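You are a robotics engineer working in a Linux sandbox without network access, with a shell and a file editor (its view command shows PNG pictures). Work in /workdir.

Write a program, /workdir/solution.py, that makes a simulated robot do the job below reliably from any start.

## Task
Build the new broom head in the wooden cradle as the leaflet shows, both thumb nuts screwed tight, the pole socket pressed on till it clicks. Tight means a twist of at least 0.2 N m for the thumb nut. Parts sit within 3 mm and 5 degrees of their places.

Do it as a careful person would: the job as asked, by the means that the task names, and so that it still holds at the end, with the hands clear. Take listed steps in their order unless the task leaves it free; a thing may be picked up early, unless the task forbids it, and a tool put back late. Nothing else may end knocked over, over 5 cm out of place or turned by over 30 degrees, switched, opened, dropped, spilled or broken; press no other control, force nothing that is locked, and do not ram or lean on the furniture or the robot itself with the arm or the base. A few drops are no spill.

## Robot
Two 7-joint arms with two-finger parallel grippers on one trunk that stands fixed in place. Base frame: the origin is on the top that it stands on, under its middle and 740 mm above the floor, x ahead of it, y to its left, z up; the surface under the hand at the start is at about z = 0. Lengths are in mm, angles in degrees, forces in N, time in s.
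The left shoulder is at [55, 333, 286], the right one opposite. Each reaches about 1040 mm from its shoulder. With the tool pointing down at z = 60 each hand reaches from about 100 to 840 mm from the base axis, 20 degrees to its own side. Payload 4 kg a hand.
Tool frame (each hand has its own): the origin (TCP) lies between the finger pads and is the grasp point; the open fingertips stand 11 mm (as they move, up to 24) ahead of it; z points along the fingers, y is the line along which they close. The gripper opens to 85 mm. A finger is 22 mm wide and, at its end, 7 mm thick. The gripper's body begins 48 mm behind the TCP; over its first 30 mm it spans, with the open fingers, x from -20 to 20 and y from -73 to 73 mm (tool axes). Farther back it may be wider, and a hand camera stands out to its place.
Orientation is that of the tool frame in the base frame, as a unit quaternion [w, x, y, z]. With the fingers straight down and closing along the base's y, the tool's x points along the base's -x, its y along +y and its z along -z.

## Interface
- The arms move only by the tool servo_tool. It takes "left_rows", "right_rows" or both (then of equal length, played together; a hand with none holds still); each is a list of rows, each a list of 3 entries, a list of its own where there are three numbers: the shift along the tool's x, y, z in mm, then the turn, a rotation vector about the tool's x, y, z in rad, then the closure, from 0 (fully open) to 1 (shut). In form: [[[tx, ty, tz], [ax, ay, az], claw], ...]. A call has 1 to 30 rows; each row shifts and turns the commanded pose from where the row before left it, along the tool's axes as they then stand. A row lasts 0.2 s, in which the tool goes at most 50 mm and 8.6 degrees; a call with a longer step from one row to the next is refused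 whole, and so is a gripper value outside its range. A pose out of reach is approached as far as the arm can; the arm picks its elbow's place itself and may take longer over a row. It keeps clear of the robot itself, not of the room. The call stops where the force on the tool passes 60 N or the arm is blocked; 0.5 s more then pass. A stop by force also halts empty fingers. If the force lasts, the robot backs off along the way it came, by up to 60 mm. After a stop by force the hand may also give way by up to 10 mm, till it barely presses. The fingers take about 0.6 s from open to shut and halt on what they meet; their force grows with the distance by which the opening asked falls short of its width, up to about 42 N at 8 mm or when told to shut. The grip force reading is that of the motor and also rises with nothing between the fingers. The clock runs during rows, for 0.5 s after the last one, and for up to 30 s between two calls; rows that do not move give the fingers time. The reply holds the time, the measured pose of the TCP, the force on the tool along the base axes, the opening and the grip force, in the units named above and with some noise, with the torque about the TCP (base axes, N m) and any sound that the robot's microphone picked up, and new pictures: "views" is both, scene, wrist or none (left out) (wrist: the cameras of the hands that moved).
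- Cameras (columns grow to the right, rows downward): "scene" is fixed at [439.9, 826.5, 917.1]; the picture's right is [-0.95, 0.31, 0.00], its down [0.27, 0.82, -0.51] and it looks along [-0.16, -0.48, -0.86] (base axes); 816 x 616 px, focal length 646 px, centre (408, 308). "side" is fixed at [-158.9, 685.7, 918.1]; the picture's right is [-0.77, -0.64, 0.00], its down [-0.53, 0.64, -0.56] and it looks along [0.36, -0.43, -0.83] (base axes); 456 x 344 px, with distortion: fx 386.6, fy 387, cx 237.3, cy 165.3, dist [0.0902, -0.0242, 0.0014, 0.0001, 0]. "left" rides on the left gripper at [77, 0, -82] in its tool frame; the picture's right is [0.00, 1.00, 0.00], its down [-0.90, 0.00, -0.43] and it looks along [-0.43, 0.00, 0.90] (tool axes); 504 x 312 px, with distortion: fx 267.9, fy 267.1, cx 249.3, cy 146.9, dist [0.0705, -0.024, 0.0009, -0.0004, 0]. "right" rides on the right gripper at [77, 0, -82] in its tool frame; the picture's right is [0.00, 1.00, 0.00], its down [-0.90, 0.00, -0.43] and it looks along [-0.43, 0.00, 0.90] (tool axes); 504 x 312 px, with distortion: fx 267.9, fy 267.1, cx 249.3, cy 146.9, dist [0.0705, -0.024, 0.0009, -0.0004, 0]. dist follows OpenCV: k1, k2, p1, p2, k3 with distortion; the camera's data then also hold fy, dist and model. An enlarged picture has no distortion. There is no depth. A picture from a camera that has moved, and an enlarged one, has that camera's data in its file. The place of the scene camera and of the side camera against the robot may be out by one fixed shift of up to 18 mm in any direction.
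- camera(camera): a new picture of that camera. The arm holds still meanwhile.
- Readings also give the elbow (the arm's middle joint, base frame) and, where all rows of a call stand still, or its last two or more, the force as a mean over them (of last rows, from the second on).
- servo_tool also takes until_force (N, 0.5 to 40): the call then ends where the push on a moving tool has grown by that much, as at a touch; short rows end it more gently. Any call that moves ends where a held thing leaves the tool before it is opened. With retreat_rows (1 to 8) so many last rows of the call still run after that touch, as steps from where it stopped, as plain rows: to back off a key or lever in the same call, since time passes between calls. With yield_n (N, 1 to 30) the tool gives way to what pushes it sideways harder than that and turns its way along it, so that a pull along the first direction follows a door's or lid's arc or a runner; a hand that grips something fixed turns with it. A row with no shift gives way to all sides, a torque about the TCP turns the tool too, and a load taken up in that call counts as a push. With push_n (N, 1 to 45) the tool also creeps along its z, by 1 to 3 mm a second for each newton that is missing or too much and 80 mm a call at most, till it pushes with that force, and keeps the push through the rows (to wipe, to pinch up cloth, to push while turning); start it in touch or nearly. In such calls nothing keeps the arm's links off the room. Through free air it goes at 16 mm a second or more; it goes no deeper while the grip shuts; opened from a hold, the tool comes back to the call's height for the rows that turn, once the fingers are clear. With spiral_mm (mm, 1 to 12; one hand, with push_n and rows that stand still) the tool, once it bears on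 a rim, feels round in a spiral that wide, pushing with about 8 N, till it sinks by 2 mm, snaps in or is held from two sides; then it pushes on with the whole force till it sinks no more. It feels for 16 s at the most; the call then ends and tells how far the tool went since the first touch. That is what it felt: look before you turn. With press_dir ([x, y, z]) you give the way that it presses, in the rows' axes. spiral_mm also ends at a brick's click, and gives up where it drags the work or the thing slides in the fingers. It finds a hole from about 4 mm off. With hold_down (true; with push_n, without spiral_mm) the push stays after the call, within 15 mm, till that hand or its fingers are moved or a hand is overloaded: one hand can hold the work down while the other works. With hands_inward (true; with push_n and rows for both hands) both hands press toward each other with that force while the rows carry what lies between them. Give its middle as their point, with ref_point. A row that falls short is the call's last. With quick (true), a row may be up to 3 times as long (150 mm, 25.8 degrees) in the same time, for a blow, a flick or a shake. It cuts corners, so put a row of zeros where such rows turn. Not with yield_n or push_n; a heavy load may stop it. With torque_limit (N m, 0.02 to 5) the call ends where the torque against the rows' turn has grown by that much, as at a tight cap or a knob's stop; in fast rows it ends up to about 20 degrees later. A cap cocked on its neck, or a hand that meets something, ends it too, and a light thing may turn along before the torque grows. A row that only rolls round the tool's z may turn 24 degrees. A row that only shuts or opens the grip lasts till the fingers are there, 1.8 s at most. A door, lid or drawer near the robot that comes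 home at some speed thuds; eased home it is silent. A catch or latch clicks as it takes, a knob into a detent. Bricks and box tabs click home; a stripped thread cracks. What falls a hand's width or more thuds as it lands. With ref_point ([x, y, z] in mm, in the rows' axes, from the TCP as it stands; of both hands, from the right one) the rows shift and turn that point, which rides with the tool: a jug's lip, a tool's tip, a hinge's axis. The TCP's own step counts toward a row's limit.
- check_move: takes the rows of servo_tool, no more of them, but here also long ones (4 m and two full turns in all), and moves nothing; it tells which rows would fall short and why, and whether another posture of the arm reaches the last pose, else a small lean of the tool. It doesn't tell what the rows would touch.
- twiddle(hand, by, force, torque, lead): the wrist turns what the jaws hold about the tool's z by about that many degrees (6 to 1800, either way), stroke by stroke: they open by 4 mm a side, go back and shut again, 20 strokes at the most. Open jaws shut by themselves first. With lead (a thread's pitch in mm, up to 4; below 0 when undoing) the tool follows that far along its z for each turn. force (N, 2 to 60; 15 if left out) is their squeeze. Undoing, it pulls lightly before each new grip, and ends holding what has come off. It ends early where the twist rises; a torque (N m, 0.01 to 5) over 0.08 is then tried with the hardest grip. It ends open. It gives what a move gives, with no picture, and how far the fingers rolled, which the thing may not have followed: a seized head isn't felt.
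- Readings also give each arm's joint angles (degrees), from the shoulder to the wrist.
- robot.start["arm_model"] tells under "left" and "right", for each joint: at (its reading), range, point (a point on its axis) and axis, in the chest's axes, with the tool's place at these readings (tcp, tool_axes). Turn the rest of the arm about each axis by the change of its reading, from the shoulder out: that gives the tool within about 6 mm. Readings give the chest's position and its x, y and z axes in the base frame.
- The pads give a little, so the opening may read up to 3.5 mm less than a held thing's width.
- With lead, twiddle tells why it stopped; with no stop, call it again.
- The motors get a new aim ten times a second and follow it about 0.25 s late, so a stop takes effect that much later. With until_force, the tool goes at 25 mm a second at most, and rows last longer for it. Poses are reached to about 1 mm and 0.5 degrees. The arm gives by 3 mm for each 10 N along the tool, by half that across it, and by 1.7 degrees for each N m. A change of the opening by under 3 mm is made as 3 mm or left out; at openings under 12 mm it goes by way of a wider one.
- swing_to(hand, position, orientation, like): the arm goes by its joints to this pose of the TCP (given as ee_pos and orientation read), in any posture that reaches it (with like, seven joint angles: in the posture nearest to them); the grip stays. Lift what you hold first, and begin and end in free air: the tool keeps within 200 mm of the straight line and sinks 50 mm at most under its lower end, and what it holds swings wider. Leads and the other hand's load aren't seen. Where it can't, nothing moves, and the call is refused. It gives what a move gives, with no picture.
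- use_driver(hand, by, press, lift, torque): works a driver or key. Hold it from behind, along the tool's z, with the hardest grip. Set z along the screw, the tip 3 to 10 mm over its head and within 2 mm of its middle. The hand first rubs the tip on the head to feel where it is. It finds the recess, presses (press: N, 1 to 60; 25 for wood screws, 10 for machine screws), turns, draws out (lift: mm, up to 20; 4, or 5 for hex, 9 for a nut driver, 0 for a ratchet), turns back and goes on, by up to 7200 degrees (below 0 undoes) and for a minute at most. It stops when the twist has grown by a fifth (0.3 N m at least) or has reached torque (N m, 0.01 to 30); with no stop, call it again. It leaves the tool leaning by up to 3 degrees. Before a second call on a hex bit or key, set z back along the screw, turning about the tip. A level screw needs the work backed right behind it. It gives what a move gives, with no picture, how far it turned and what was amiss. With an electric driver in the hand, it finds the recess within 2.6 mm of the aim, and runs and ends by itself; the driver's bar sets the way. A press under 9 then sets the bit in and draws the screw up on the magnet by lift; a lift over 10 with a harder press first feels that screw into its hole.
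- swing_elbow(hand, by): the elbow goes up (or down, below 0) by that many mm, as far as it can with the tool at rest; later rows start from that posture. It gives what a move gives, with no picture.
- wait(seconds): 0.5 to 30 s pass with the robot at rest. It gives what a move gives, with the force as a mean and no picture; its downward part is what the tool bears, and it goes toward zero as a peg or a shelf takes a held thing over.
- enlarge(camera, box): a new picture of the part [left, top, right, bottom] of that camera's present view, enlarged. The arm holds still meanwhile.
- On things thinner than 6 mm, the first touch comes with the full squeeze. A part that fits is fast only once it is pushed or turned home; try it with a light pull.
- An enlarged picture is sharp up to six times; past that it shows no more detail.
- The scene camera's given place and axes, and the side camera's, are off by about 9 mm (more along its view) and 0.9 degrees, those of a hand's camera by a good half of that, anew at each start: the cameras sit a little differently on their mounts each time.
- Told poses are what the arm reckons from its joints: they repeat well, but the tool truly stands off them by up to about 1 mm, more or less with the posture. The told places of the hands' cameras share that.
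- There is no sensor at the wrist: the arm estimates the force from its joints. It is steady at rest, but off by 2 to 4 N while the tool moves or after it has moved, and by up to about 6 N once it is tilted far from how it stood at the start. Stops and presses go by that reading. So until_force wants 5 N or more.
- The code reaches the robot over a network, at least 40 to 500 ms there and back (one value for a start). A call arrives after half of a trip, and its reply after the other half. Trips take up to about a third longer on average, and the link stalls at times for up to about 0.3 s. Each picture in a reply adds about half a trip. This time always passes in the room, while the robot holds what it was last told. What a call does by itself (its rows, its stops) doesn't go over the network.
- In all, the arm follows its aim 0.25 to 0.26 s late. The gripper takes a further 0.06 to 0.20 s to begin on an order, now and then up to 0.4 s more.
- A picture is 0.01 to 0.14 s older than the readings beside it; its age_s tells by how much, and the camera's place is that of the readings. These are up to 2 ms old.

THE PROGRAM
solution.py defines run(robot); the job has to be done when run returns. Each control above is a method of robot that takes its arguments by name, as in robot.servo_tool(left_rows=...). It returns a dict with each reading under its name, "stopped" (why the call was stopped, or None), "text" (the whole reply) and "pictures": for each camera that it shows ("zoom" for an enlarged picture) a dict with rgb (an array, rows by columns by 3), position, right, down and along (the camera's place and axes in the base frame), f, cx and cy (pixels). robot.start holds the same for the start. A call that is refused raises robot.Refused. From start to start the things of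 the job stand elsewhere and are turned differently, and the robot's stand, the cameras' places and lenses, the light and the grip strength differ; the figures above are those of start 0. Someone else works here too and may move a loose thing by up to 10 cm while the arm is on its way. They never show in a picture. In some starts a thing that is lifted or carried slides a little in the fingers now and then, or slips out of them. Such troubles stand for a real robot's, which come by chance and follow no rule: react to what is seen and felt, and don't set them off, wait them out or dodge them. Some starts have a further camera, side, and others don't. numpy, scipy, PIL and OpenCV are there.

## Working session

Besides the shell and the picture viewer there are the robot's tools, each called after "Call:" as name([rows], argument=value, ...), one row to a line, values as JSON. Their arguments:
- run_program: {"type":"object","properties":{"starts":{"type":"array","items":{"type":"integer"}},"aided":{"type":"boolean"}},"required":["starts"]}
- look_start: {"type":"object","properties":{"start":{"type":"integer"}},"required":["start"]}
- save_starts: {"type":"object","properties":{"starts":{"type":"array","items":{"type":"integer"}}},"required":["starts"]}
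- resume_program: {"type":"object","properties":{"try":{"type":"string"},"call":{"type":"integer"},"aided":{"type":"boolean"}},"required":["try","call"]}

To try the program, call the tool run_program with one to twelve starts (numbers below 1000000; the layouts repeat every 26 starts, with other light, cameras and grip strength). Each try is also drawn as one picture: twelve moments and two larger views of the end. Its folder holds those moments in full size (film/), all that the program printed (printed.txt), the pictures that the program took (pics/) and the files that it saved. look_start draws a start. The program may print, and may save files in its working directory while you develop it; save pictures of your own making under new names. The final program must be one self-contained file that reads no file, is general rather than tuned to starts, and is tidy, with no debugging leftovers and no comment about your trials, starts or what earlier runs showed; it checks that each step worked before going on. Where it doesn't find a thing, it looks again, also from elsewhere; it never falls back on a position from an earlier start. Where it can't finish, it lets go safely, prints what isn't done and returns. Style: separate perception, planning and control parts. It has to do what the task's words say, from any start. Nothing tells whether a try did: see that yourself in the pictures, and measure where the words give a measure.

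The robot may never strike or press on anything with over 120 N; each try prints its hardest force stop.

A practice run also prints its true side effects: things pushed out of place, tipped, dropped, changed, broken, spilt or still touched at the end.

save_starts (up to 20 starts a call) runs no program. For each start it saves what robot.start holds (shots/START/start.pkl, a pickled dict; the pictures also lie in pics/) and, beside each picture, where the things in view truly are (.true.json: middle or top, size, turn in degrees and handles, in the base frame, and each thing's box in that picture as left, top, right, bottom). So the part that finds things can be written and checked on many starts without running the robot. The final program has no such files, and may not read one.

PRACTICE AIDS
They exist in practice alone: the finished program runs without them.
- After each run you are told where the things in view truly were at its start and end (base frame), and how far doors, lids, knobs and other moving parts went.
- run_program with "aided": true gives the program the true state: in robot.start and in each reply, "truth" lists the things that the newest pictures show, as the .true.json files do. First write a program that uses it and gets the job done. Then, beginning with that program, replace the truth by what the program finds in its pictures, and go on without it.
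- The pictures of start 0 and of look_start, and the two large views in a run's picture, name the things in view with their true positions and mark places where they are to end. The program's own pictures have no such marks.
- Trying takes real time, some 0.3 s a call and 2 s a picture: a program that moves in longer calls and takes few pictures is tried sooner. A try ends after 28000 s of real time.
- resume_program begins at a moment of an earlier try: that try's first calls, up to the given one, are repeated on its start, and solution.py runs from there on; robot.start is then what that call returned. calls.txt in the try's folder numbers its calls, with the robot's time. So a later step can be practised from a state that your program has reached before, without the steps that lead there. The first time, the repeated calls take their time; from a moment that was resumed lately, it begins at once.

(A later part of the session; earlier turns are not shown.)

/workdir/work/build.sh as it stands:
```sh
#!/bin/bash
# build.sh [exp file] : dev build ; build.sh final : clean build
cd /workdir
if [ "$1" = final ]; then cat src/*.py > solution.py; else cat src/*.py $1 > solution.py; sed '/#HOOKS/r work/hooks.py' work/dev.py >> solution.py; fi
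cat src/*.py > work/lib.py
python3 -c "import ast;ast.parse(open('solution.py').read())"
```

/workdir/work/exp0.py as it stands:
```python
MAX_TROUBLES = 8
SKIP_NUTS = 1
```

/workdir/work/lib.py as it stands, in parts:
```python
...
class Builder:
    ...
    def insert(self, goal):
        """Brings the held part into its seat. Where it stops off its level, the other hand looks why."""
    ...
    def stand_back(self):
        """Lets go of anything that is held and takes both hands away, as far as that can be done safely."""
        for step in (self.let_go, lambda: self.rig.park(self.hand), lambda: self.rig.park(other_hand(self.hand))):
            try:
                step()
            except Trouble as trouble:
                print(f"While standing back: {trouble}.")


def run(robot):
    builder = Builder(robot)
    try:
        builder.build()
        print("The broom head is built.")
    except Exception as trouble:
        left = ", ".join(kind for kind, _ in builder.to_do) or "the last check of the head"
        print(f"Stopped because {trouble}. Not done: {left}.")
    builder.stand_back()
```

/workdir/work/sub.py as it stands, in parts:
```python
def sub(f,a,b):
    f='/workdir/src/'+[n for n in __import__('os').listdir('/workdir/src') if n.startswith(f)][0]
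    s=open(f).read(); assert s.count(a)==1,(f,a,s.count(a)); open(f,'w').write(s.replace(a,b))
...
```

```bash
cd /workdir && cat src/10_parts.py src/40_control.py work/dev.py work/hooks.py
```

```text
# ======================================================================================
# The parts and the hand. Each part has its origin under its middle and x along its length.
# ======================================================================================

STUD_X = 102.0
SIDES = (-1, 1)


def frame_shape():
    solids = [cone(2.9, 2.9, 11, 49, x=side * STUD_X) for side in SIDES]
    for side in SIDES:
        solids += [box(-114, 114, side * 22.7, side * 28, 0, 11.8), box(-114, 114, side * 2.5, side * 10.4, 0, 11.8),
                   box(side * 86.5, side * 114, -28, 28, 0, 11.8), box(-11.6, 11.6, side * 2.5, side * 28, 0, 11.8)]
        solids += [box(end * 80.6, end * 114, side * 2.5, side * 28, 0, 11.8) for end in SIDES]
    return Shape(solids)


def cradle_shape():
    solids = [slab(151, 45.5, 0, 8)]
    for end in SIDES:
        solids += [box(end * 98.7, end * 128.3, -37.9, 37.9, 1, 73.5),
                   box(end * 115.8, end * 128.3, -37.9, 37.9, 1, 81.7)]
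        solids += [box(end * 98.7, end * 128.3, side * 29.5, side * 37.9, 1, 81.7) for side in SIDES]
    return Shape(solids)


SHAPES = {
    "cradle": cradle_shape(),
    "frame": frame_shape(),
    "strip": Shape([slab(85.4, 1.75, 0, 68), slab(88, 4.4, 67, 70), slab(15.7, 4.3, 69, 87.7)]),
    "block": Shape([slab(32.2, 4.4, 0, 55), slab(33.7, 5.55, 54.3, 68), slab(36.9, 7.4, 67, 70),
                    slab(17.7, 4.75, 69, 87.6)], spacing=2),
    "cover": Shape([slab(114.2, 28, 0, 25.9), cone(15, 15, 25, 28.8), cone(5.4, 5.4, 28, 45.4)],
                   hole(3.7, 25.9, 1, -STUD_X) + hole(3.7, 25.9, 1, STUD_X)),
    "nut": Shape([cone(8.6, 8.6, 0, 4), cone(8.6, 13.3, 3.2, 5.01), cone(13.3, 13.3, 5, 15.1),
                  cone(12.2, 12.2, 15, 16)], hole(3.3, 16, 1) + hole(4.1, 0, -1), spacing=2),
    "socket": Shape([cone(15, 15, 0, 26), cone(15, 13.2, 26, 60)], hole(7.4, 0, -1) + hole(9.1, 60, 1)),
    "strip holder": Shape([slab(100, 25, 0, 30)]),
    "block holder": Shape([slab(100, 50, 0, 36)]),
    "leaflet": Shape([Solid(rectangle(-210, 210, -96.5, 96.5), rectangle(-210, 210, -1, 1), 0, 265)], spacing=8),
    "carton": Shape([slab(125, 35, 0, 120)], spacing=6),
}

# Where each kind of part is set down: the part that carries it, and its places on that part.
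SEATS = {"frame": ("cradle", [(0, 0, 74)]),
         "strip": ("frame", [(0, 0, -54.5)]),
         "block": ("frame", [(46.1 * end, 16.5 * side, -54.5) for end in SIDES for side in SIDES]),
         "cover": ("frame", [(0, 0, 12)]),
         "nut": ("frame", [(STUD_X * end, 0, 43.5) for end in SIDES]),
         "socket": ("cover", [(0, 0, 39)])}
# How much farther down a part goes when it is screwed or pressed home.
HOME_TRAVEL = {"nut": 5.5, "socket": 10.0}
SEATED = 3.0  # a part this near the level of its seat is in it
ROUND = ("nut", "socket")

# The ways a thing can rest on the table, as rolls about its length; it starts in the first.
ROLLS = {"frame": (0, 90, 127), "cover": (0, 90, 139), "strip": (0, 87.7), "block": (0, 87.4),
         "nut": (0, 90, 180), "socket": (92.5, 0, 180)}
IN_HOLDER = {"strip": 6.0, "block": 6.0}
ALONG, ACROSS, UPWARD = np.eye(3)


def rest_pose(kind, x, y, heading, roll=None):
    """How a thing of this kind rests with its middle over a point, on the table or upright in its holder."""
    roll = ROLLS.get(kind, [0])[0] if roll is None else roll
    pose = turn("z", heading) @ turn("x", roll) @ shift(*-SHAPES[kind].middle)
    height = IN_HOLDER.get(kind, 0.0) if roll == 0 else 0.0
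    return shift(x, y, height - carry(pose, SHAPES[kind].corners)[:, 2].min()) @ pose


class Grip(NamedTuple):
    """A place on a part for the pads."""
    point: tuple
    width: float
    floor: float = -np.inf  # a grip that can seat the part keeps the fingertips above this height on it
    cost: float = 0.0
    closing: np.ndarray = ACROSS
    offsets: tuple = (0,)  # how far to the side of the point the middle of the pads may lie


GRIPS = {"frame": [Grip((x, 0, 6), 56, 2.5, abs(x) / 20) for x in (0, -35, 35, -62, 62)],
         "strip": [Grip((0, 0, 80), 8.8, 72.5)],
         "block": [Grip((0, 0, 80), 9.9, 72.5)],
         "cover": [Grip((x, 0, 14), 56, 4, abs(x) / 20) for x in (0, -35, 35, -62, 62)],
         "nut": [Grip((0, 0, 9), 26.8, 2.5)],
         "socket": [Grip((0, 0, 24), 30, 4)]}
ASIDE = (-3, 3, -6, 6)
# Further grips, for a part that has fallen.
RESCUE_GRIPS = {
    "frame": [Grip((x, y, 5.9), 11.8, cost=2, closing=UPWARD) for x in (-60, 60) for y in (-24, 24)],
    "cover": [Grip((x, y, 13), 25.9, cost=2, closing=UPWARD) for x in (-60, 60) for y in (-24, 24)],
    "strip": [Grip((0, 0, 83), 31.4, cost=2, closing=ALONG)]
             + [Grip((x, 0, z), 3.5, cost=3) for x, z in ((-72, 45), (72, 45), (0, 12))]
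             + [Grip((x, 0, 68), 8.8, cost=5) for x in (-70, -45, 45, 70)],
    "block": [Grip((0, 0, 55), 67.4, cost=1, closing=ALONG), Grip((0, 0, 28), 64.4, cost=3, closing=ALONG),
              Grip((0, 0, 83), 35.4, cost=4, closing=ALONG), Grip((0, 0, 20), 8.8, cost=3)],
    "nut": [Grip((0, 0, 9), 26.8, 2.5, 1, offsets=ASIDE), Grip((0, 0, 8), 26.8, cost=2, offsets=(0, *ASIDE))],
    "socket": [Grip((0, 0, 24), 30, cost=2), Grip((0, 0, 45), 28.4, 4, 2)]}

CAMERA_MOUNT = pose_of(np.array([[0, -0.9026, -0.4305], [1, 0, 0], [0, -0.4305, 0.9026]]), (77, 0, -82))


def fingertip(width):
    """How far the fingertips stand ahead of the TCP."""
    return np.interp(width, [0, 30, 56, 72, 85], [24, 23.5, 20, 16, 11])


def finger_solids(width):
    """The fingers as far as the hand camera sees them, in the tool frame."""
    half, tip = width / 2, fingertip(width)
    solids = []
    for side in SIDES:
        solids += [box(-11.5, 11.5, side * (half - 0.5), side * (half + 8), tip - 40, tip + 0.5),
                   box(-9, 9, side * half, side * (half + 14), tip - 45, tip - 12),
                   box(-19, 19, side * (half + 1), side * (half + 40), tip - 62, tip - 40)]
    return solids


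class Thing:
    def __init__(self, kind, pose):
        self.kind = kind
        self.shape = SHAPES[kind]
        self.pose = pose
        self.score = 0.0
        self.seated = False
        self.examined = False
        self.fallen = False
        self.origins = []  # the poses from which it has been picked up

    @property
    def middle(self):
        return carry(self.pose, self.shape.middle)

    @property
    def corners(self):
        return carry(self.pose, self.shape.corners)

    def level(self, height):
        """Stands the thing upright at a height, where it is."""
        heading = np.degrees(np.arctan2(self.pose[1, 0], self.pose[0, 0]))
        self.pose = shift(*self.middle[:2], height) @ turn("z", heading)

    def off_level(self, seat, travel=0.0):
        """How far the thing, at its worst end, is over a seat or under its travel; infinite where it is beside it."""
        local = inverse(seat) @ self.pose
        if np.hypot(*local[:2, 3]) > 7 or local[2, 2] < 0.9:
            return np.inf
        return max(local[2, 3], -travel - local[2, 3], 0) + np.abs(local[2, :2]) @ self.shape.high[:2]

    def sits_in(self, seat):
        return self.off_level(seat, HOME_TRAVEL.get(self.kind, 0.0)) < SEATED


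class World:
    """What is known of the table: the things on it, and how far it is free of walls."""

    def __init__(self, start):
        self.things = []
        self.left = max(415.0, start["left_ee_pos"][1] + 100)
        self.right = min(-415.0, start["right_ee_pos"][1] - 100)
        self.back = 630.0
        self.floor = 285.0

    def all(self, kind):
        return [thing for thing in self.things if thing.kind == kind]

    def loose(self, kind):
        return [thing for thing in self.all(kind) if not thing.seated]

    def besides(self, *excluded):
        return [thing for thing in self.things if thing not in excluded]

    def bounds(self, point=(0, 0), reach=np.inf):
        """The part of the table (x0, x1, y0, y1) within reach of a point."""
        x, y = point[:2]
        return (max(0, x - reach), min(self.back + 25, x + reach),
                max(self.right - 60, y - reach), min(self.left + 60, y + reach))


# ======================================================================================
# Control
# ======================================================================================

def closure_for(width):
    return float(np.clip(1 - width / 85, 0, 1))


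class Arm:
    """Moves one arm and keeps track of its commanded pose."""

    def __init__(self, robot, readings, hand):
        self.robot, self.readings, self.hand = robot, readings, hand
        self.aim = self.measured
        self.closure = 0.0
        self.held_width = None

    @property
    def measured(self):
        rotation = Rotation.from_quat(np.roll(self.readings[self.hand + "_orientation"], -1))
        return pose_of(rotation.as_matrix(), self.readings[self.hand + "_ee_pos"])

    @property
    def joints(self):
        return np.array(self.readings[self.hand + "_joint angles"])

    @property
    def width(self):
        return self.readings[self.hand + "_gripper_width"]

    def _call(self, control, **arguments):
        before = self.measured
        try:
            reply = getattr(self.robot, control)(**arguments)
        except self.robot.Refused as refusal:
            raise NoWay(f"the {self.hand} arm refused a move: {refusal}") from refusal
        self.readings.update(reply)
        if reply["stopped"]:
            self.aim = self.measured
        if self.held_width and (self.width < self.held_width - 4 or "left the tool" in (reply["stopped"] or "")):
            self.aim, self.held_width = self.measured, None
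            raise Dropped((before + self.aim)[:3, 3] / 2)
        return reply

    def swing(self, pose, joints):
        quaternion = np.roll(Rotation.from_matrix(pose[:3, :3]).as_quat(), 1)
        reply = self._call("swing_to", hand=self.hand, position=pose[:3, 3].tolist(),
                           orientation=quaternion.tolist(), like=joints.tolist())
        if not reply["stopped"]:
            self.aim = pose
        return reply

    def move(self, pose, speed=100.0, rest=0, **options):
        """Goes straight to a pose, at a speed in mm/s."""
        distance, angle = difference(self.aim, pose)
        count = int(max(1, np.ceil(distance / (speed * 0.2)), np.ceil(angle / 6)))
        step = step_of(inverse(self.aim) @ pose) / count
        spin = Rotation.from_rotvec(step[3:])
        rows = [[(spin ** -i).apply(step[:3]).tolist(), step[3:].tolist(), self.closure] for i in range(count)]
        rows += [[[0, 0, 0], [0, 0, 0], self.closure]] * rest
        for first in range(0, len(rows), 30):
            reply = self._call("servo_tool", **{self.hand + "_rows": rows[first:first + 30]}, **options)
            if reply["stopped"]:
                return reply
        self.aim = self.measured if "push_n" in options else pose
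        return reply

    def home_in(self, pose, **options):
        """Goes to a pose from where the tool is measured to be, which takes out the drift of earlier moves."""
        self.aim = self.measured
        return self.move(pose, **options)

    def touch_down(self, pose):
        """Goes down till it touches, a little past the pose at most, and returns its height over the pose."""
        far = self.measured[2, 3] - pose[2, 3] > 20
        if not (far and self.home_in(raised(pose, 16), speed=20, until_force=6)["stopped"]):
            self.home_in(raised(pose, -9), speed=10, until_force=6)
        return self.measured[2, 3] - pose[2, 3]

    def feel_round(self):
        """Presses down and goes round in a spiral till the held part sinks in."""
        self.move(self.aim, rest=2, push_n=10, spiral_mm=3.5, press_dir=(-self.aim[2, :3]).tolist())

    def feel_down(self, pose):
        """Touches down, feeling round wherever the held part meets a rim, and returns the height over the pose."""
        height, before = self.touch_down(pose), np.inf
        while 2.5 < height < before - 2:
            self.feel_round()
            height, before = self.touch_down(shift(*(self.measured - pose)[:2, 3]) @ pose), height
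        return height

    def grip(self, width):
        self.held_width = None
        if self.closure != closure_for(width):
            self.closure = closure_for(width)
            self.move(self.aim)

    def release(self, back=LOOK_BACK):
        """Opens the fingers and backs off along them."""
        self.grip(opening_for(self.width))
        self.move(self.aim @ shift(z=-35), speed=60)
        self.closure = 0.0
        self.move(self.aim @ shift(z=35 - back))

    def screw(self, degrees, torque, lead):
        reply = self._call("twiddle", hand=self.hand, by=degrees, force=20, torque=torque, lead=lead)
        self.aim, self.closure = self.measured, closure_for(self.width)
        return reply

    def picture(self, box=None):
        if box is None:
            return self.robot.camera(camera=self.hand)["pictures"][self.hand]
        return self.robot.enlarge(camera=self.hand, box=box)["pictures"]["zoom"]


class Rig:
    """Both arms, moved along planned ways."""

    def __init__(self, robot, world):
        self.robot = robot
        readings = dict(robot.start)
        self.arms = {hand: Arm(robot, readings, hand) for hand in HANDS}
        self.planner = Planner(robot.start, world)
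        self.loads = {hand: np.zeros((0, 4)) for hand in HANDS}

    def balls(self, hand):
        return np.r_[hand_balls(self.arms[hand].width), self.loads[hand]]

    def surroundings(self, hand, without=()):
        other = self.arms[other_hand(hand)]
        return self.planner.surroundings(hand, without, other.joints, other.width)

    def _swing(self, hand, pose, joints):
        """Follows a straight joint path, in shorter and shorter pieces where the arm refuses it as a whole."""
        arm = self.arms[hand]
        try:
            reply = arm.swing(pose, joints)
        except NoWay:
            if np.abs(joints - arm.joints).max() > 20:
                middle = (arm.joints + joints) / 2
                self._swing(hand, self.planner.chains[hand].place(middle)[0][0], middle)
                return np.abs(arm.joints - middle).max() < 12 and self._swing(hand, pose, joints)
            reply = arm.home_in(pose)
            if difference(arm.measured, pose)[0] > 8:
                arm.aim = arm.measured
                raise
        if reply["stopped"]:
            raise Trouble(f"the {hand} arm was stopped on its way")
        return True

    def _follow(self, hand, pose, joints):
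        """Swings to a goal, planning anew where the arm takes another posture; False where there is no way."""
        arm, chain = self.arms[hand], self.planner.chains[hand]
        for _ in range(6):
            way = self.planner.way(hand, arm.joints, joints, self.balls(hand), self.surroundings(hand))
            if way is None:
                break
            try:
                if all(self._swing(hand, chain.place(waypoint)[0][0], waypoint)
                       and np.abs(arm.joints - waypoint).max() < 12 for waypoint in way[:-1]):
                    if self._swing(hand, pose, joints):
                        return True
            except NoWay:
                break
        return False

    def travel(self, hand, goals):
        """Swings to the first goal (tool pose, joint angles) that there is a way to, and returns its index."""
        for index in itertools.islice(itertools.cycle(range(min(len(goals), 6))), 12):
            if self._follow(hand, *goals[index]):
                return index
        raise NoWay(f"no way was found for the {hand} arm")

    def ranked(self, hand, poses, least_gap):
        """The best posture for each of the poses that can be reached, the easiest first."""
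        balls, surroundings, goals = self.balls(hand), self.surroundings(hand), []
        for pose in poses:
            cost, joints = self.planner.postures(hand, [pose], balls, surroundings, least_gap)
            if len(cost):
                cost = cost + np.abs(joints - self.arms[hand].joints).max(1) / 90
                goals.append((cost.min(), pose, joints[cost.argmin()]))
        return [goal[1:] for goal in sorted(goals, key=lambda goal: goal[0])]

    def park(self, hand):
        """Takes an empty hand up and out of the way."""
        if not self.arms[hand].held_width and np.abs(self.arms[hand].joints - PARKED)[:6].max() > 25:
            self.travel(hand, [(self.planner.chains[hand].place(PARKED)[0][0], PARKED)])


def camera_pose(eye, target, heading):
    """The tool pose that looks from eye at target, with the top of the picture toward a heading."""
    along = unit(np.subtract(target, eye))
    right = unit(np.cross(along, turn("z", heading)[:3, 0]))
    return pose_of(np.c_[right, np.cross(along, right), along], eye) @ inverse(CAMERA_MOUNT)



# ---- dev wrapper
import pickle, time
np.set_printoptions(precision=1, suppress=True, linewidth=200)
LOG = []; STATES = {}; VERBOSE = globals().get('VERBOSE', 0); RESUME = globals().get('RESUME'); B = []; NOTE = open('notes.txt', 'w')
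KINDS = {'slotted frame':'frame','bristle block':'block','squeegee strip':'strip','head cover':'cover','thumb nut':'nut','pole socket':'socket'}
def note(*a):
    print(f'[{len(LOG)-1}]', *a, file=NOTE, flush=True)
def _state():
    b = B[0]; w = b.world
    return dict(things=[(t.kind, t.pose.copy(), t.seated) for t in w.things], extra=[dict(examined=t.examined, fallen=t.fallen, origins=list(t.origins)) for t in w.things], room=(w.left, w.right, w.back, w.floor), hand=b.hand,
                cams={h: (c.correction.copy(), np.median(c.table_pixels, axis=0)[None] if len(c.table_pixels) else c.table_pixels) for h, c in b.scout.cameras.items()},
                arms={h: (a.aim.copy(), a.closure) for h, a in b.rig.arms.items()})
class Rec:
    def __init__(s, r):
        s.r = r; s.start = r.start; s.Refused = r.Refused; s.t0 = time.time()
        if RESUME:
            L, S = pickle.load(open(f'/workdir/runs/{RESUME[0]}/log.pkl', 'rb')); LOG.extend(L[:RESUME[1] + 1]); STATES.update({k: v for k, v in S.items() if k <= RESUME[1]})
            s.start = dict(L[0][2])
            for n, k, o in LOG[1:]: s.start.update({a: b for a, b in o.items() if a != 'pictures'})
            s.state = S.get(RESUME[1] + 1) or S[RESUME[1]]
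        else: LOG.append(('start', {}, r.start))
    def __getattr__(s, n):
        def f(**k):
            st = _state() if B else None
            try: o = getattr(s.r, n)(**k)
            except s.Refused as e:
                note('   REFUSED', n, {a: np.round(b, 2) for a, b in k.items() if a in ('position', 'like')}, e); raise
            STATES[len(LOG)] = st; LOG.append((n, k, o))
            if 'clock' in o:
                h = k.get('hand', 'left' if 'left_rows' in k else 'right')
                extra = [l for l in o['text'].split('\n') if not l.startswith(('left', 'right', 'clock', 'chest', 'stops so', 'stopped'))]
                odd = o['stopped'] and 'as much as was asked' not in o['stopped'] and 'it sank and' not in o['stopped']; extra = [e for e in extra if 'since the first' not in e]
                if VERBOSE or odd or extra:
                    note(f"   {o['clock']:.0f}s/{time.time()-s.t0:.0f} {n[:5]} {h[0]}", o[h + '_ee_pos'], 'w', o[h + '_gripper_width'], 'j7', o[h + '_joint angles'][6], 'F%s M%s' % (o[h + '_ft_force'], o[h + '_moment']),
                      {a: b for a, b in k.items() if a in ('until_force', 'push_n', 'spiral_mm')} or '', (o['stopped'] or '')[:160], *extra)
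            return o
        return f
def _wrap(cls, name, show):
    if not hasattr(cls, name): return
    f = getattr(cls, name)
    def g(self, *a, **k):
        pre = show(self, a, None, None)
        try: r = f(self, *a, **k)
        except Trouble as e: note(name, 'TROUBLE', e); raise
        note(name, show(self, a, r, pre)); return r
    setattr(cls, name, g)
def _st(T): return (step_of(T) * [1, 1, 1, 57.3, 57.3, 57.3]).round(1)
def _true(t):
    for n, k, o in LOG[:-4:-1]:
        c = [(np.array(x['centre']) - t.middle, x) for x in o.get('truth', []) if KINDS.get(x['name']) == t.kind]
        if c:
            d, x = min(c, key=lambda e: np.linalg.norm(e[0]))
            return f' TRUE-EST {d}' + (f" tilt {x.get('tilt')}/{np.degrees(np.arccos(np.clip(t.pose[2, 2], -1, 1))):.0f}" if t.fallen else '')
    return ''
_init = Builder.__init__
def _binit(s, robot):
    _init(s, robot); B.append(s)
    if RESUME:
        st = robot.state; s.hand = st['hand']; w = s.world; w.left, w.right, w.back, w.floor = st['room']
        for k, p, seated in st['things']: w.things.append(Thing(k, p)); w.things[-1].seated = seated
        for t, e in zip(w.things, st.get('extra', [])): vars(t).update(e)
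        for h in HANDS:
            s.scout.cameras[h].correction, s.scout.cameras[h].table_pixels = st['cams'][h]
            s.rig.arms[h].aim, s.rig.arms[h].closure = st['arms'][h]
        s.scout.survey = lambda: None
        if not globals().get('LOST'):
            for k in SEATS:
                for t in w.loose(k): s.note_seat(t)
Builder.__init__ = _binit
#HOOKS
_run = run
def run(robot):
    try: _run(Rec(robot))
    finally: STATES[len(LOG)] = _state(); pickle.dump((LOG, STATES), open('log.pkl', 'wb'))
def _s_inspect(s, a, r, pre):
    t = a[1]
    if pre is None: return t.pose.copy()
    return f'{t.kind} {a[0][0]} {r} sup {t.score:.2f} mid {t.middle} moved {_st(inverse(pre) @ t.pose)}' + _true(t)
def _s_touch(s, a, r, pre):
    return 1 if pre is None else f'err {s.measured[:3,3]-a[0][:3,3]} F {s.readings[s.hand+"_ft_force"]}'
for _n in ('inspect', 'line_up', 'examine', 'tell_ends', 'watch'): _wrap(Scout, _n, _s_inspect)
_wrap(Arm, 'touch_down', _s_touch)
_wrap(Scout, 'take_stock', lambda s, a, r, pre: 1 if pre is None else f'missing {r} ' + ' '.join(f'{t.kind[:2]}{t.score:.2f}' for t in s.world.things))
_wrap(Builder, 'pick', lambda s, a, r, pre: 1 if pre is None else f'{a[0].hand} cost {a[0].cost:.1f} tilt {slant(s.arm.aim[:3,2]):.0f} w {s.arm.width} t {s.arm.readings["clock"]:.0f}')
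_wrap(Builder, 'bring', lambda s, a, r, pre: 1 if pre is None else f'----- seated {s.thing.seated} h {s.thing.off_level(s.seat(*a)):.1f} real {time.time()-s.rig.robot.t0:.0f}')
_wrap(Builder, 'fasten', lambda s, a, r, pre: 1 if pre is None else f'----- {r} h {s.thing.off_level(raised(s.seat(s.thing.kind, a[0]), -HOME_TRAVEL[s.thing.kind])):.1f}')
_wrap(Builder, 'let_go', lambda s, a, r, pre: 1)
def _verbose(cls, name):
    f = getattr(cls, name)
    def g(*a, **k):
        global VERBOSE
        v = VERBOSE; VERBOSE = 1
        try: return f(*a, **k)
        finally: VERBOSE = v
    setattr(cls, name, g)
if globals().get('TALK'): _verbose(Builder, 'press'); _verbose(Builder, 'tighten')
if globals().get('SKIP_NUTS'):
    _fasten = Builder.fasten; Builder.fasten = lambda s, p: s.thing.kind == 'nut' or _fasten(s, p)
_wrap(Arm, 'feel_round', lambda s, a, r, pre: s.measured if pre is None else f'{s.measured[:3,3]-pre[:3,3]}')
if globals().get('WATCH'):
    _lower = Builder.lower
    def _lw(s, goal, feel):
        h = _lower(s, goal, feel)
        if feel and s.thing.kind in WATCH and not getattr(s.thing, 'w', 0): s.thing.w = 1; return 99
        return h
    Builder.lower = _lw
_wrap(Scout, 'make_sure', lambda s, a, r, pre: a[0].middle if pre is None else f'{pre} -> ' + (f'{r.score:.2f} {r.middle}' + _true(r) if r else 'None'))
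_wrap(Scout, 'find_fallen', lambda s, a, r, pre: 1 if pre is None else f'{a[1]} {bool(r)}')
_wrap(Handling, 'plan', lambda s, a, r, pre: time.time() if pre is None else f'{r.route} {r.reach.hand} {r.reach.cost:.1f} w{r.reach.grasp and r.reach.grasp.width} {time.time() - pre:.0f}s' if s.thing.fallen or r.route != 'seat' else '')
_wrap(Builder, 'hand_over', lambda s, a, r, pre: 1 if pre is None else f'{s.hand} w {s.arm.width} t {s.arm.readings["clock"]:.0f}')
if globals().get('LOST'):
    _bring = Builder.bring; _L = [LOST]
    def _br(s, kind, place):
        if _L:
            _L.pop(); s.thing = min(s.world.loose(kind), key=lambda t: np.linalg.norm(t.middle - s.arm.measured[:3, 3])); s.thing.origins.append(s.thing.pose)
            raise Dropped(s.arm.measured[:3, 3] if LOST == 1 else np.array(LOST))
        return _bring(s, kind, place)
    Builder.bring = _br
if globals().get('DROP'):
    _carry = Builder.carry
    def _ca(s, goals):
        todo = DROP.get(s.thing.kind)
        frac = todo.pop(0) if todo and not s.thing.fallen else None
        if frac is None: return _carry(s, goals)
        frac, lean = frac if isinstance(frac, tuple) else (frac, 0)
        joints = s.arm.joints + frac * (goals[0][1] - s.arm.joints); chain = s.rig.planner.chains[s.hand]
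        _carry(s, s.rig.ranked(s.hand, [raised(chain.place(joints)[0][0], dz) @ turn('x', lean) for dz in (20, 60, 100)], 3)[:2])
        s.arm.grip(85); s.arm.move(s.arm.aim, rest=4); note('DROPPED at', s.arm.measured[:3, 3])
        raise Dropped(s.arm.measured[:3, 3])
    Builder.carry = _ca
if globals().get('STOP_AFTER'):
    _inst = Builder.install
    def _in(s, kind, place):
        if kind == STOP_AFTER: raise SystemExit('stop')
        _inst(s, kind, place)
    Builder.install = _in
if globals().get('MAX_TROUBLES'):
    _lg = Builder.let_go; _N = []
    def _lg2(s):
        _N.append(1)
        if len(_N) > MAX_TROUBLES: raise SystemExit('too many troubles')
        _lg(s)
    Builder.let_go = _lg2
_wrap(Builder, 'reseat', lambda s, a, r, pre: 1 if pre is None else 'done')
_wrap(Builder, 'recover', lambda s, a, r, pre: 1 if pre is None else '')
_build = Builder.build
def _bu(s):
    try: _build(s)
    except Exception:
        import traceback; note('EXC', traceback.format_exc()[-900:]); raise
Builder.build = _bu
if globals().get('FLIP'):
    _br2 = Builder.bring
    def _fl(s, kind, place):
        rolls = FLIP.pop(kind, None)
        if not rolls: return _br2(s, kind, place)
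        for roll in rolls:
            t = s.thing = min(s.world.loose(kind), key=lambda t: (not t.fallen, np.linalg.norm(t.middle - (400, 0, 0))))
            if kind == 'socket' and not t.examined: s.scout.tell_ends(nearest_hand(t), t)
            t.fallen = True; H = Handling(s.rig.planner, t, s.seat(kind, place)); x, y = next(free_spots(t, s.world))
            goals = [g for h in (-90, -135, -45, 180, 0) for g in seat_variants(kind, rest_pose(kind, x, y, h, roll))]
            reach = H.pick_for(t, goals, s.hand_costs()); note('FLIP', roll, reach.cost)
            s.approach(reach); s.pick(reach); s.set_down(s.carry_over(goals)); s.arm.release(); s.find_again(kind, t.middle, True)
        s.thing = next(t for t in s.world.loose(kind) if t.fallen)
    Builder.bring = _fl
if globals().get('RIDE'):
    _inst2 = Builder.install
    def _ri(s, kind, place):
        if kind in RIDE:
            off = RIDE.pop(kind); parts = [t for t in s.world.things if t.seated]; frame = s.base_of('strip')
            s.reseat(frame, s.seat('frame', SEATS['frame'][1][0]) @ shift(*off[:2]) @ turn('z', off[2]), [p for p in parts if p.kind not in ROUND]); note('RIDDEN')
            s.check_head()
        _inst2(s, kind, place)
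    Builder.install = _ri
if globals().get('CHECK_FIRST'):
    _bu3 = Builder.build
    def _cf(s):
        for t in s.world.things: t.seated = t.seated or t.kind in CHECK_FIRST
        s.to_do = [e for e in s.to_do if e[0] not in CHECK_FIRST]; s.check_head(); _bu3(s)
    Builder.build = _cf
```

```bash
cd /workdir && work/build.sh work/exp0.py
```

```text
(no output)
```

Call:
run_program(starts=[93,120], aided=true)

```text
start 93: the program ran to its end; ended at 812 s after 406 calls; force stops 0; side effects: none; picture: runs/027_start93/film.png
truly, at the start (base frame, mm): slotted frame middle [421.0, -97.0, 25.0], turned -101.0 degrees; bristle block middle [164.0, 259.0, 50.0], turned -75.0 degrees; bristle block middle [218.0, 274.0, 50.0], turned -75.0 degrees; bristle block middle [190.0, 163.0, 50.0], turned -75.0 degrees; bristle block middle [244.0, 177.0, 50.0], turned -75.0 degrees; squeegee strip middle [348.0, 222.0, 50.0], turned -101.0 degrees; head cover middle [192.0, -349.0, 23.0], turned -75.0 degrees; thumb nut middle [183.0, -164.0, 8.0], turned 165.0 degrees; thumb nut middle [475.0, -322.0, 8.0], turned -167.0 degrees; pole socket middle [381.0, -404.0, 15.0], turned -50.0 degrees; leaflet middle [602.0, -76.0, 133.0], turned -88.0 degrees; strip holder middle [347.0, 223.0, 15.0], turned -101.0 degrees
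truly, at the end (base frame, mm): slotted frame middle [299.0, -91.0, 99.0], turned -90.0 degrees; bristle block middle [283.0, -44.0, 64.0], turned -90.0 degrees; bristle block middle [315.0, -44.0, 64.0], turned -90.0 degrees; bristle block middle [283.0, -137.0, 64.0], turned -90.0 degrees; bristle block middle [316.0, -137.0, 64.0], turned -90.0 degrees; squeegee strip middle [299.0, -90.0, 64.0], turned -90.0 degrees; head cover middle [298.0, -90.0, 109.0], turned -90.0 degrees; thumb nut middle [299.0, -193.0, 126.0], turned 166.0 degrees; thumb nut middle [299.0, 11.0, 126.0], turned -76.0 degrees; pole socket middle [298.0, -90.0, 145.0], turned 150.0 degrees
The broom head is built.

start 120: the program ran to its end; ended at 927 s after 429 calls; force stops 0; side effects: none; picture: runs/027_start120/film.png
truly, at the start (base frame, mm): slotted frame middle [313.0, 194.0, 25.0], turned -92.0 degrees; bristle block middle [55.0, 571.0, 50.0], turned -55.0 degrees; bristle block middle [101.0, 604.0, 50.0], turned -55.0 degrees; bristle block middle [113.0, 490.0, 50.0], turned -55.0 degrees; bristle block middle [159.0, 522.0, 50.0], turned -55.0 degrees; squeegee strip middle [310.0, 463.0, 50.0], turned -101.0 degrees; head cover middle [145.0, -17.0, 23.0], turned 119.0 degrees; thumb nut middle [281.0, -173.0, 8.0], turned -24.0 degrees; thumb nut middle [68.0, 241.0, 8.0], turned 2.0 degrees; pole socket middle [113.0, -186.0, 15.0], turned -114.0 degrees; leaflet middle [518.0, 196.0, 133.0], turned -88.0 degrees; bristle holder middle [107.0, 547.0, 18.0], turned -55.0 degrees; refill carton middle [560.0, -230.0, 60.0], turned -96.0 degrees
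truly, at the end (base frame, mm): slotted frame middle [200.0, 209.0, 99.0], turned -90.0 degrees; bristle block middle [184.0, 256.0, 64.0], turned 90.0 degrees; bristle block middle [217.0, 256.0, 64.0], turned 90.0 degrees; bristle block middle [216.0, 163.0, 64.0], turned 89.0 degrees; bristle block middle [184.0, 164.0, 64.0], turned 89.0 degrees; squeegee strip middle [200.0, 209.0, 64.0], turned 90.0 degrees; head cover middle [200.0, 210.0, 109.0], turned 90.0 degrees; thumb nut middle [201.0, 311.0, 126.0], turned 37.0 degrees; thumb nut middle [200.0, 107.0, 126.0], turned -59.0 degrees; pole socket middle [200.0, 210.0, 145.0], turned 13.0 degrees
The broom head is built.
```

```bash
cd /workdir && python3 work/nn.py 027_start93 027_start120 | cut -c1-220
```

```text
== 027_start93
 ts[15]missing ['strip'] le0.21 ca0.16 cr0.40 fr0.36 co0.29 bl0.36 bl0.31 bl0.23 bl0.17 bl0.00 so0.27 nu0.36 nu0.30
 ts[29]
 ts[55]
 in.77e0.5 in.77e0.5 pick[65]l0 td0.2 ex.85e0.8 True h 0.0 r258
 in.80e0.7 in.85e0.6 pick[88]l0 li.66e0.6 td1. ex.73e0.6 True h 0.0 r326
 in.77e0.7 in.81e0.7 pick[117]l0 li.68e0.6 td12.3 ~ td0.5 ex.73e0.7 True h 0.0 r441
 in.87e1.5 in.84e1.5 pick[150]r0 li.81e0.8 td0.7 ex.86e0.7 True h 0.0 r512
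 in.88E[2.0,-0.6,0.2] in.83E[2.4,-0.5,0.2] pick[178]r0 li.73e0.9 td1. ex.75e1.0 True h 0.0 r576
 in.81e1.7 in.83e1.7 pick[206]r15 li.77e0.6 td12.9 ~ td0.6 ex.70e1.9 True h 0.0 r668
 in.71e0.6 in.66e0.7 pick[237]l0 {[238]    505s/704 swing l [229.8, -326.4, 123.0] w 11.2 j7 3.2 F[2.3, -0.3, 2.9] M[0.03, 0.16, -0.13]  stopped (left hand): the held thing left the tool; the commanded pose is now the me
 in.86e0.3 in.82e0.1 pick[304]l0 li.84e0.6 td0.5 ex.75e0.2 True h 0.8 r961
 in.83e1.6 in.80e1.5 pick[334]r0 li.82e0.7 td0.6 ex.77e1.1 True h 0.5 r1038
 te.81e1.9 in.61e1.3 in.78e1.8 pick[367]r45 li.70E[2.3,-1.4,0.4] td-6.3 ex.84e0.6 True h 4.4 r1137
 td-0.7 {[388]    786s/1162 servo r [297.4, -88.8, 198.6] w 0.0 j7 14.6 F[-4.3, -4.2, 25.9] M[-0.08, 0.37, 0.09] {'push_n': 25}  heard: snap} ex.83e0.8 None h 0.3
 ex.83e0.7 letgo
== 027_start120
 ts[15]
 ts[44]
 in.77e1.2 in.79e0.8 {[57]    169s/201 servo r [313.5, 194.9, 116.1] w 0.0 j7 23.1 F[-0.1, 1.2, 0.2] M[-0.25, 0.04, -0.06]  stopped in row 4 (right hand): the held thing left the tool; the commanded pose is now the measu
 in.80e0.5 in.85e0.7 pick[119]l15 li.75e0.7 td5.1 ~ td4.5 wa.86e1.6 ex.76e0.7 True h 0.0 r614
 in.75e0.9 in.75e1.3 pick[156]l30 li.84e0.8 td12.3 ~ td0.6 ex.85e0.6 True h 0.0 r705
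 in.75e0.3 in.80e0.2 pick[186]l15 li.80e0.6 td12.3 ~ td0.9 ex.73e0.8 True h 0.0 r800
 in.75e0.5 in.78e0.4 pick[216]l15 li.79e0.6 td0.7 ex.84e0.7 True h 0.0 r872
 in.74e0.4 in.78e0.5 pick[244]l15 li.76e0.6 td12. ~ td0.4 ex.79e0.8 True h 0.0 r958
 in.77e1.1 in.72e1.2 pick[273]l15 li.00e1.1 td-0.2 ex.74e0.9 True h 0.0 r1026
 in.77e0.5 in.71e0.2 pick[302]l15 li.81e1.8 td4.6 ~ td0. ex.75e0.5 True h 0.8 r1122
 in.81e0.9 in.67e1.0 pick[335]r15 li.83e0.6 td0.6 ex.74e0.7 True h 0.2 r1196
 te.64e0.7 {[356] plan table left 1.6 w30 1s} in.72e0.7 in.77e0.7 pick[371]l0 td-0.4 False h inf r1265
 in.64E[-0.2,-2.7,0.1] in.66E[-0.5,-2.4,0.1] pick[390]l32 li.81e1.1 td-0.3 ex.83e0.6 True h 1.4 r1338
 td0.3 {[412]    902s/1364 servo l [200.1, 210.8, 199.0] w 0.0 j7 -9.0 F[-4.3, 4.7, 25.6] M[0.57, 0.24, 0.2] {'push_n': 25}  heard: snap} ex.74e0.6 None h 0.8
 ex.75e0.3 letgo
```

View /workdir/runs/027_start93/film.png

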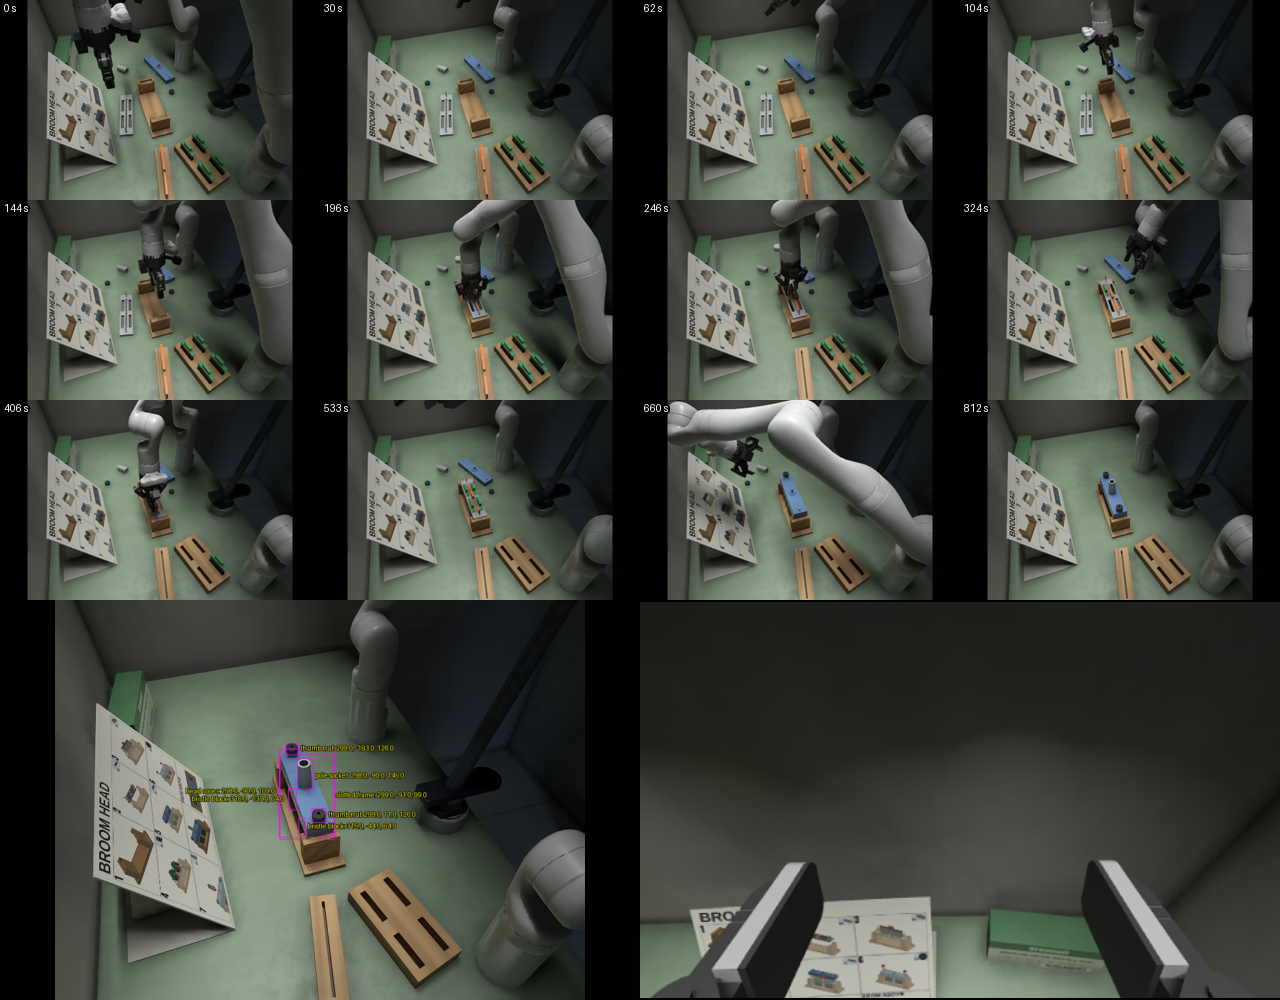

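```bash
cd /workdir; cat work/sub.py; cp -r src work/src_v4; python3 - <<'E'
import sys; sys.path.insert(0,'work')
from sub import *
sub('60', """            except Trouble as trouble:
                print(f"While standing back: {trouble}.")""", """            except Exception as trouble:
                print(f"While standing back: {trouble}.")""")
E
work/build.sh work/exp0.py
```

```text
def sub(f,a,b):
    f='/workdir/src/'+[n for n in __import__('os').listdir('/workdir/src') if n.startswith(f)][0]
    s=open(f).read(); assert s.count(a)==1,(f,a,s.count(a)); open(f,'w').write(s.replace(a,b))
def cut(f,a,b,new):
    """replace from a up to (not including) b"""
    f='/workdir/src/'+[n for n in __import__('os').listdir('/workdir/src') if n.startswith(f)][0]
    s=open(f).read(); assert s.count(a)==1,(f,a,s.count(a)); i=s.index(a); j=s.index(b,i+1) if b else len(s); open(f,'w').write(s[:i]+new+s[j:])
```

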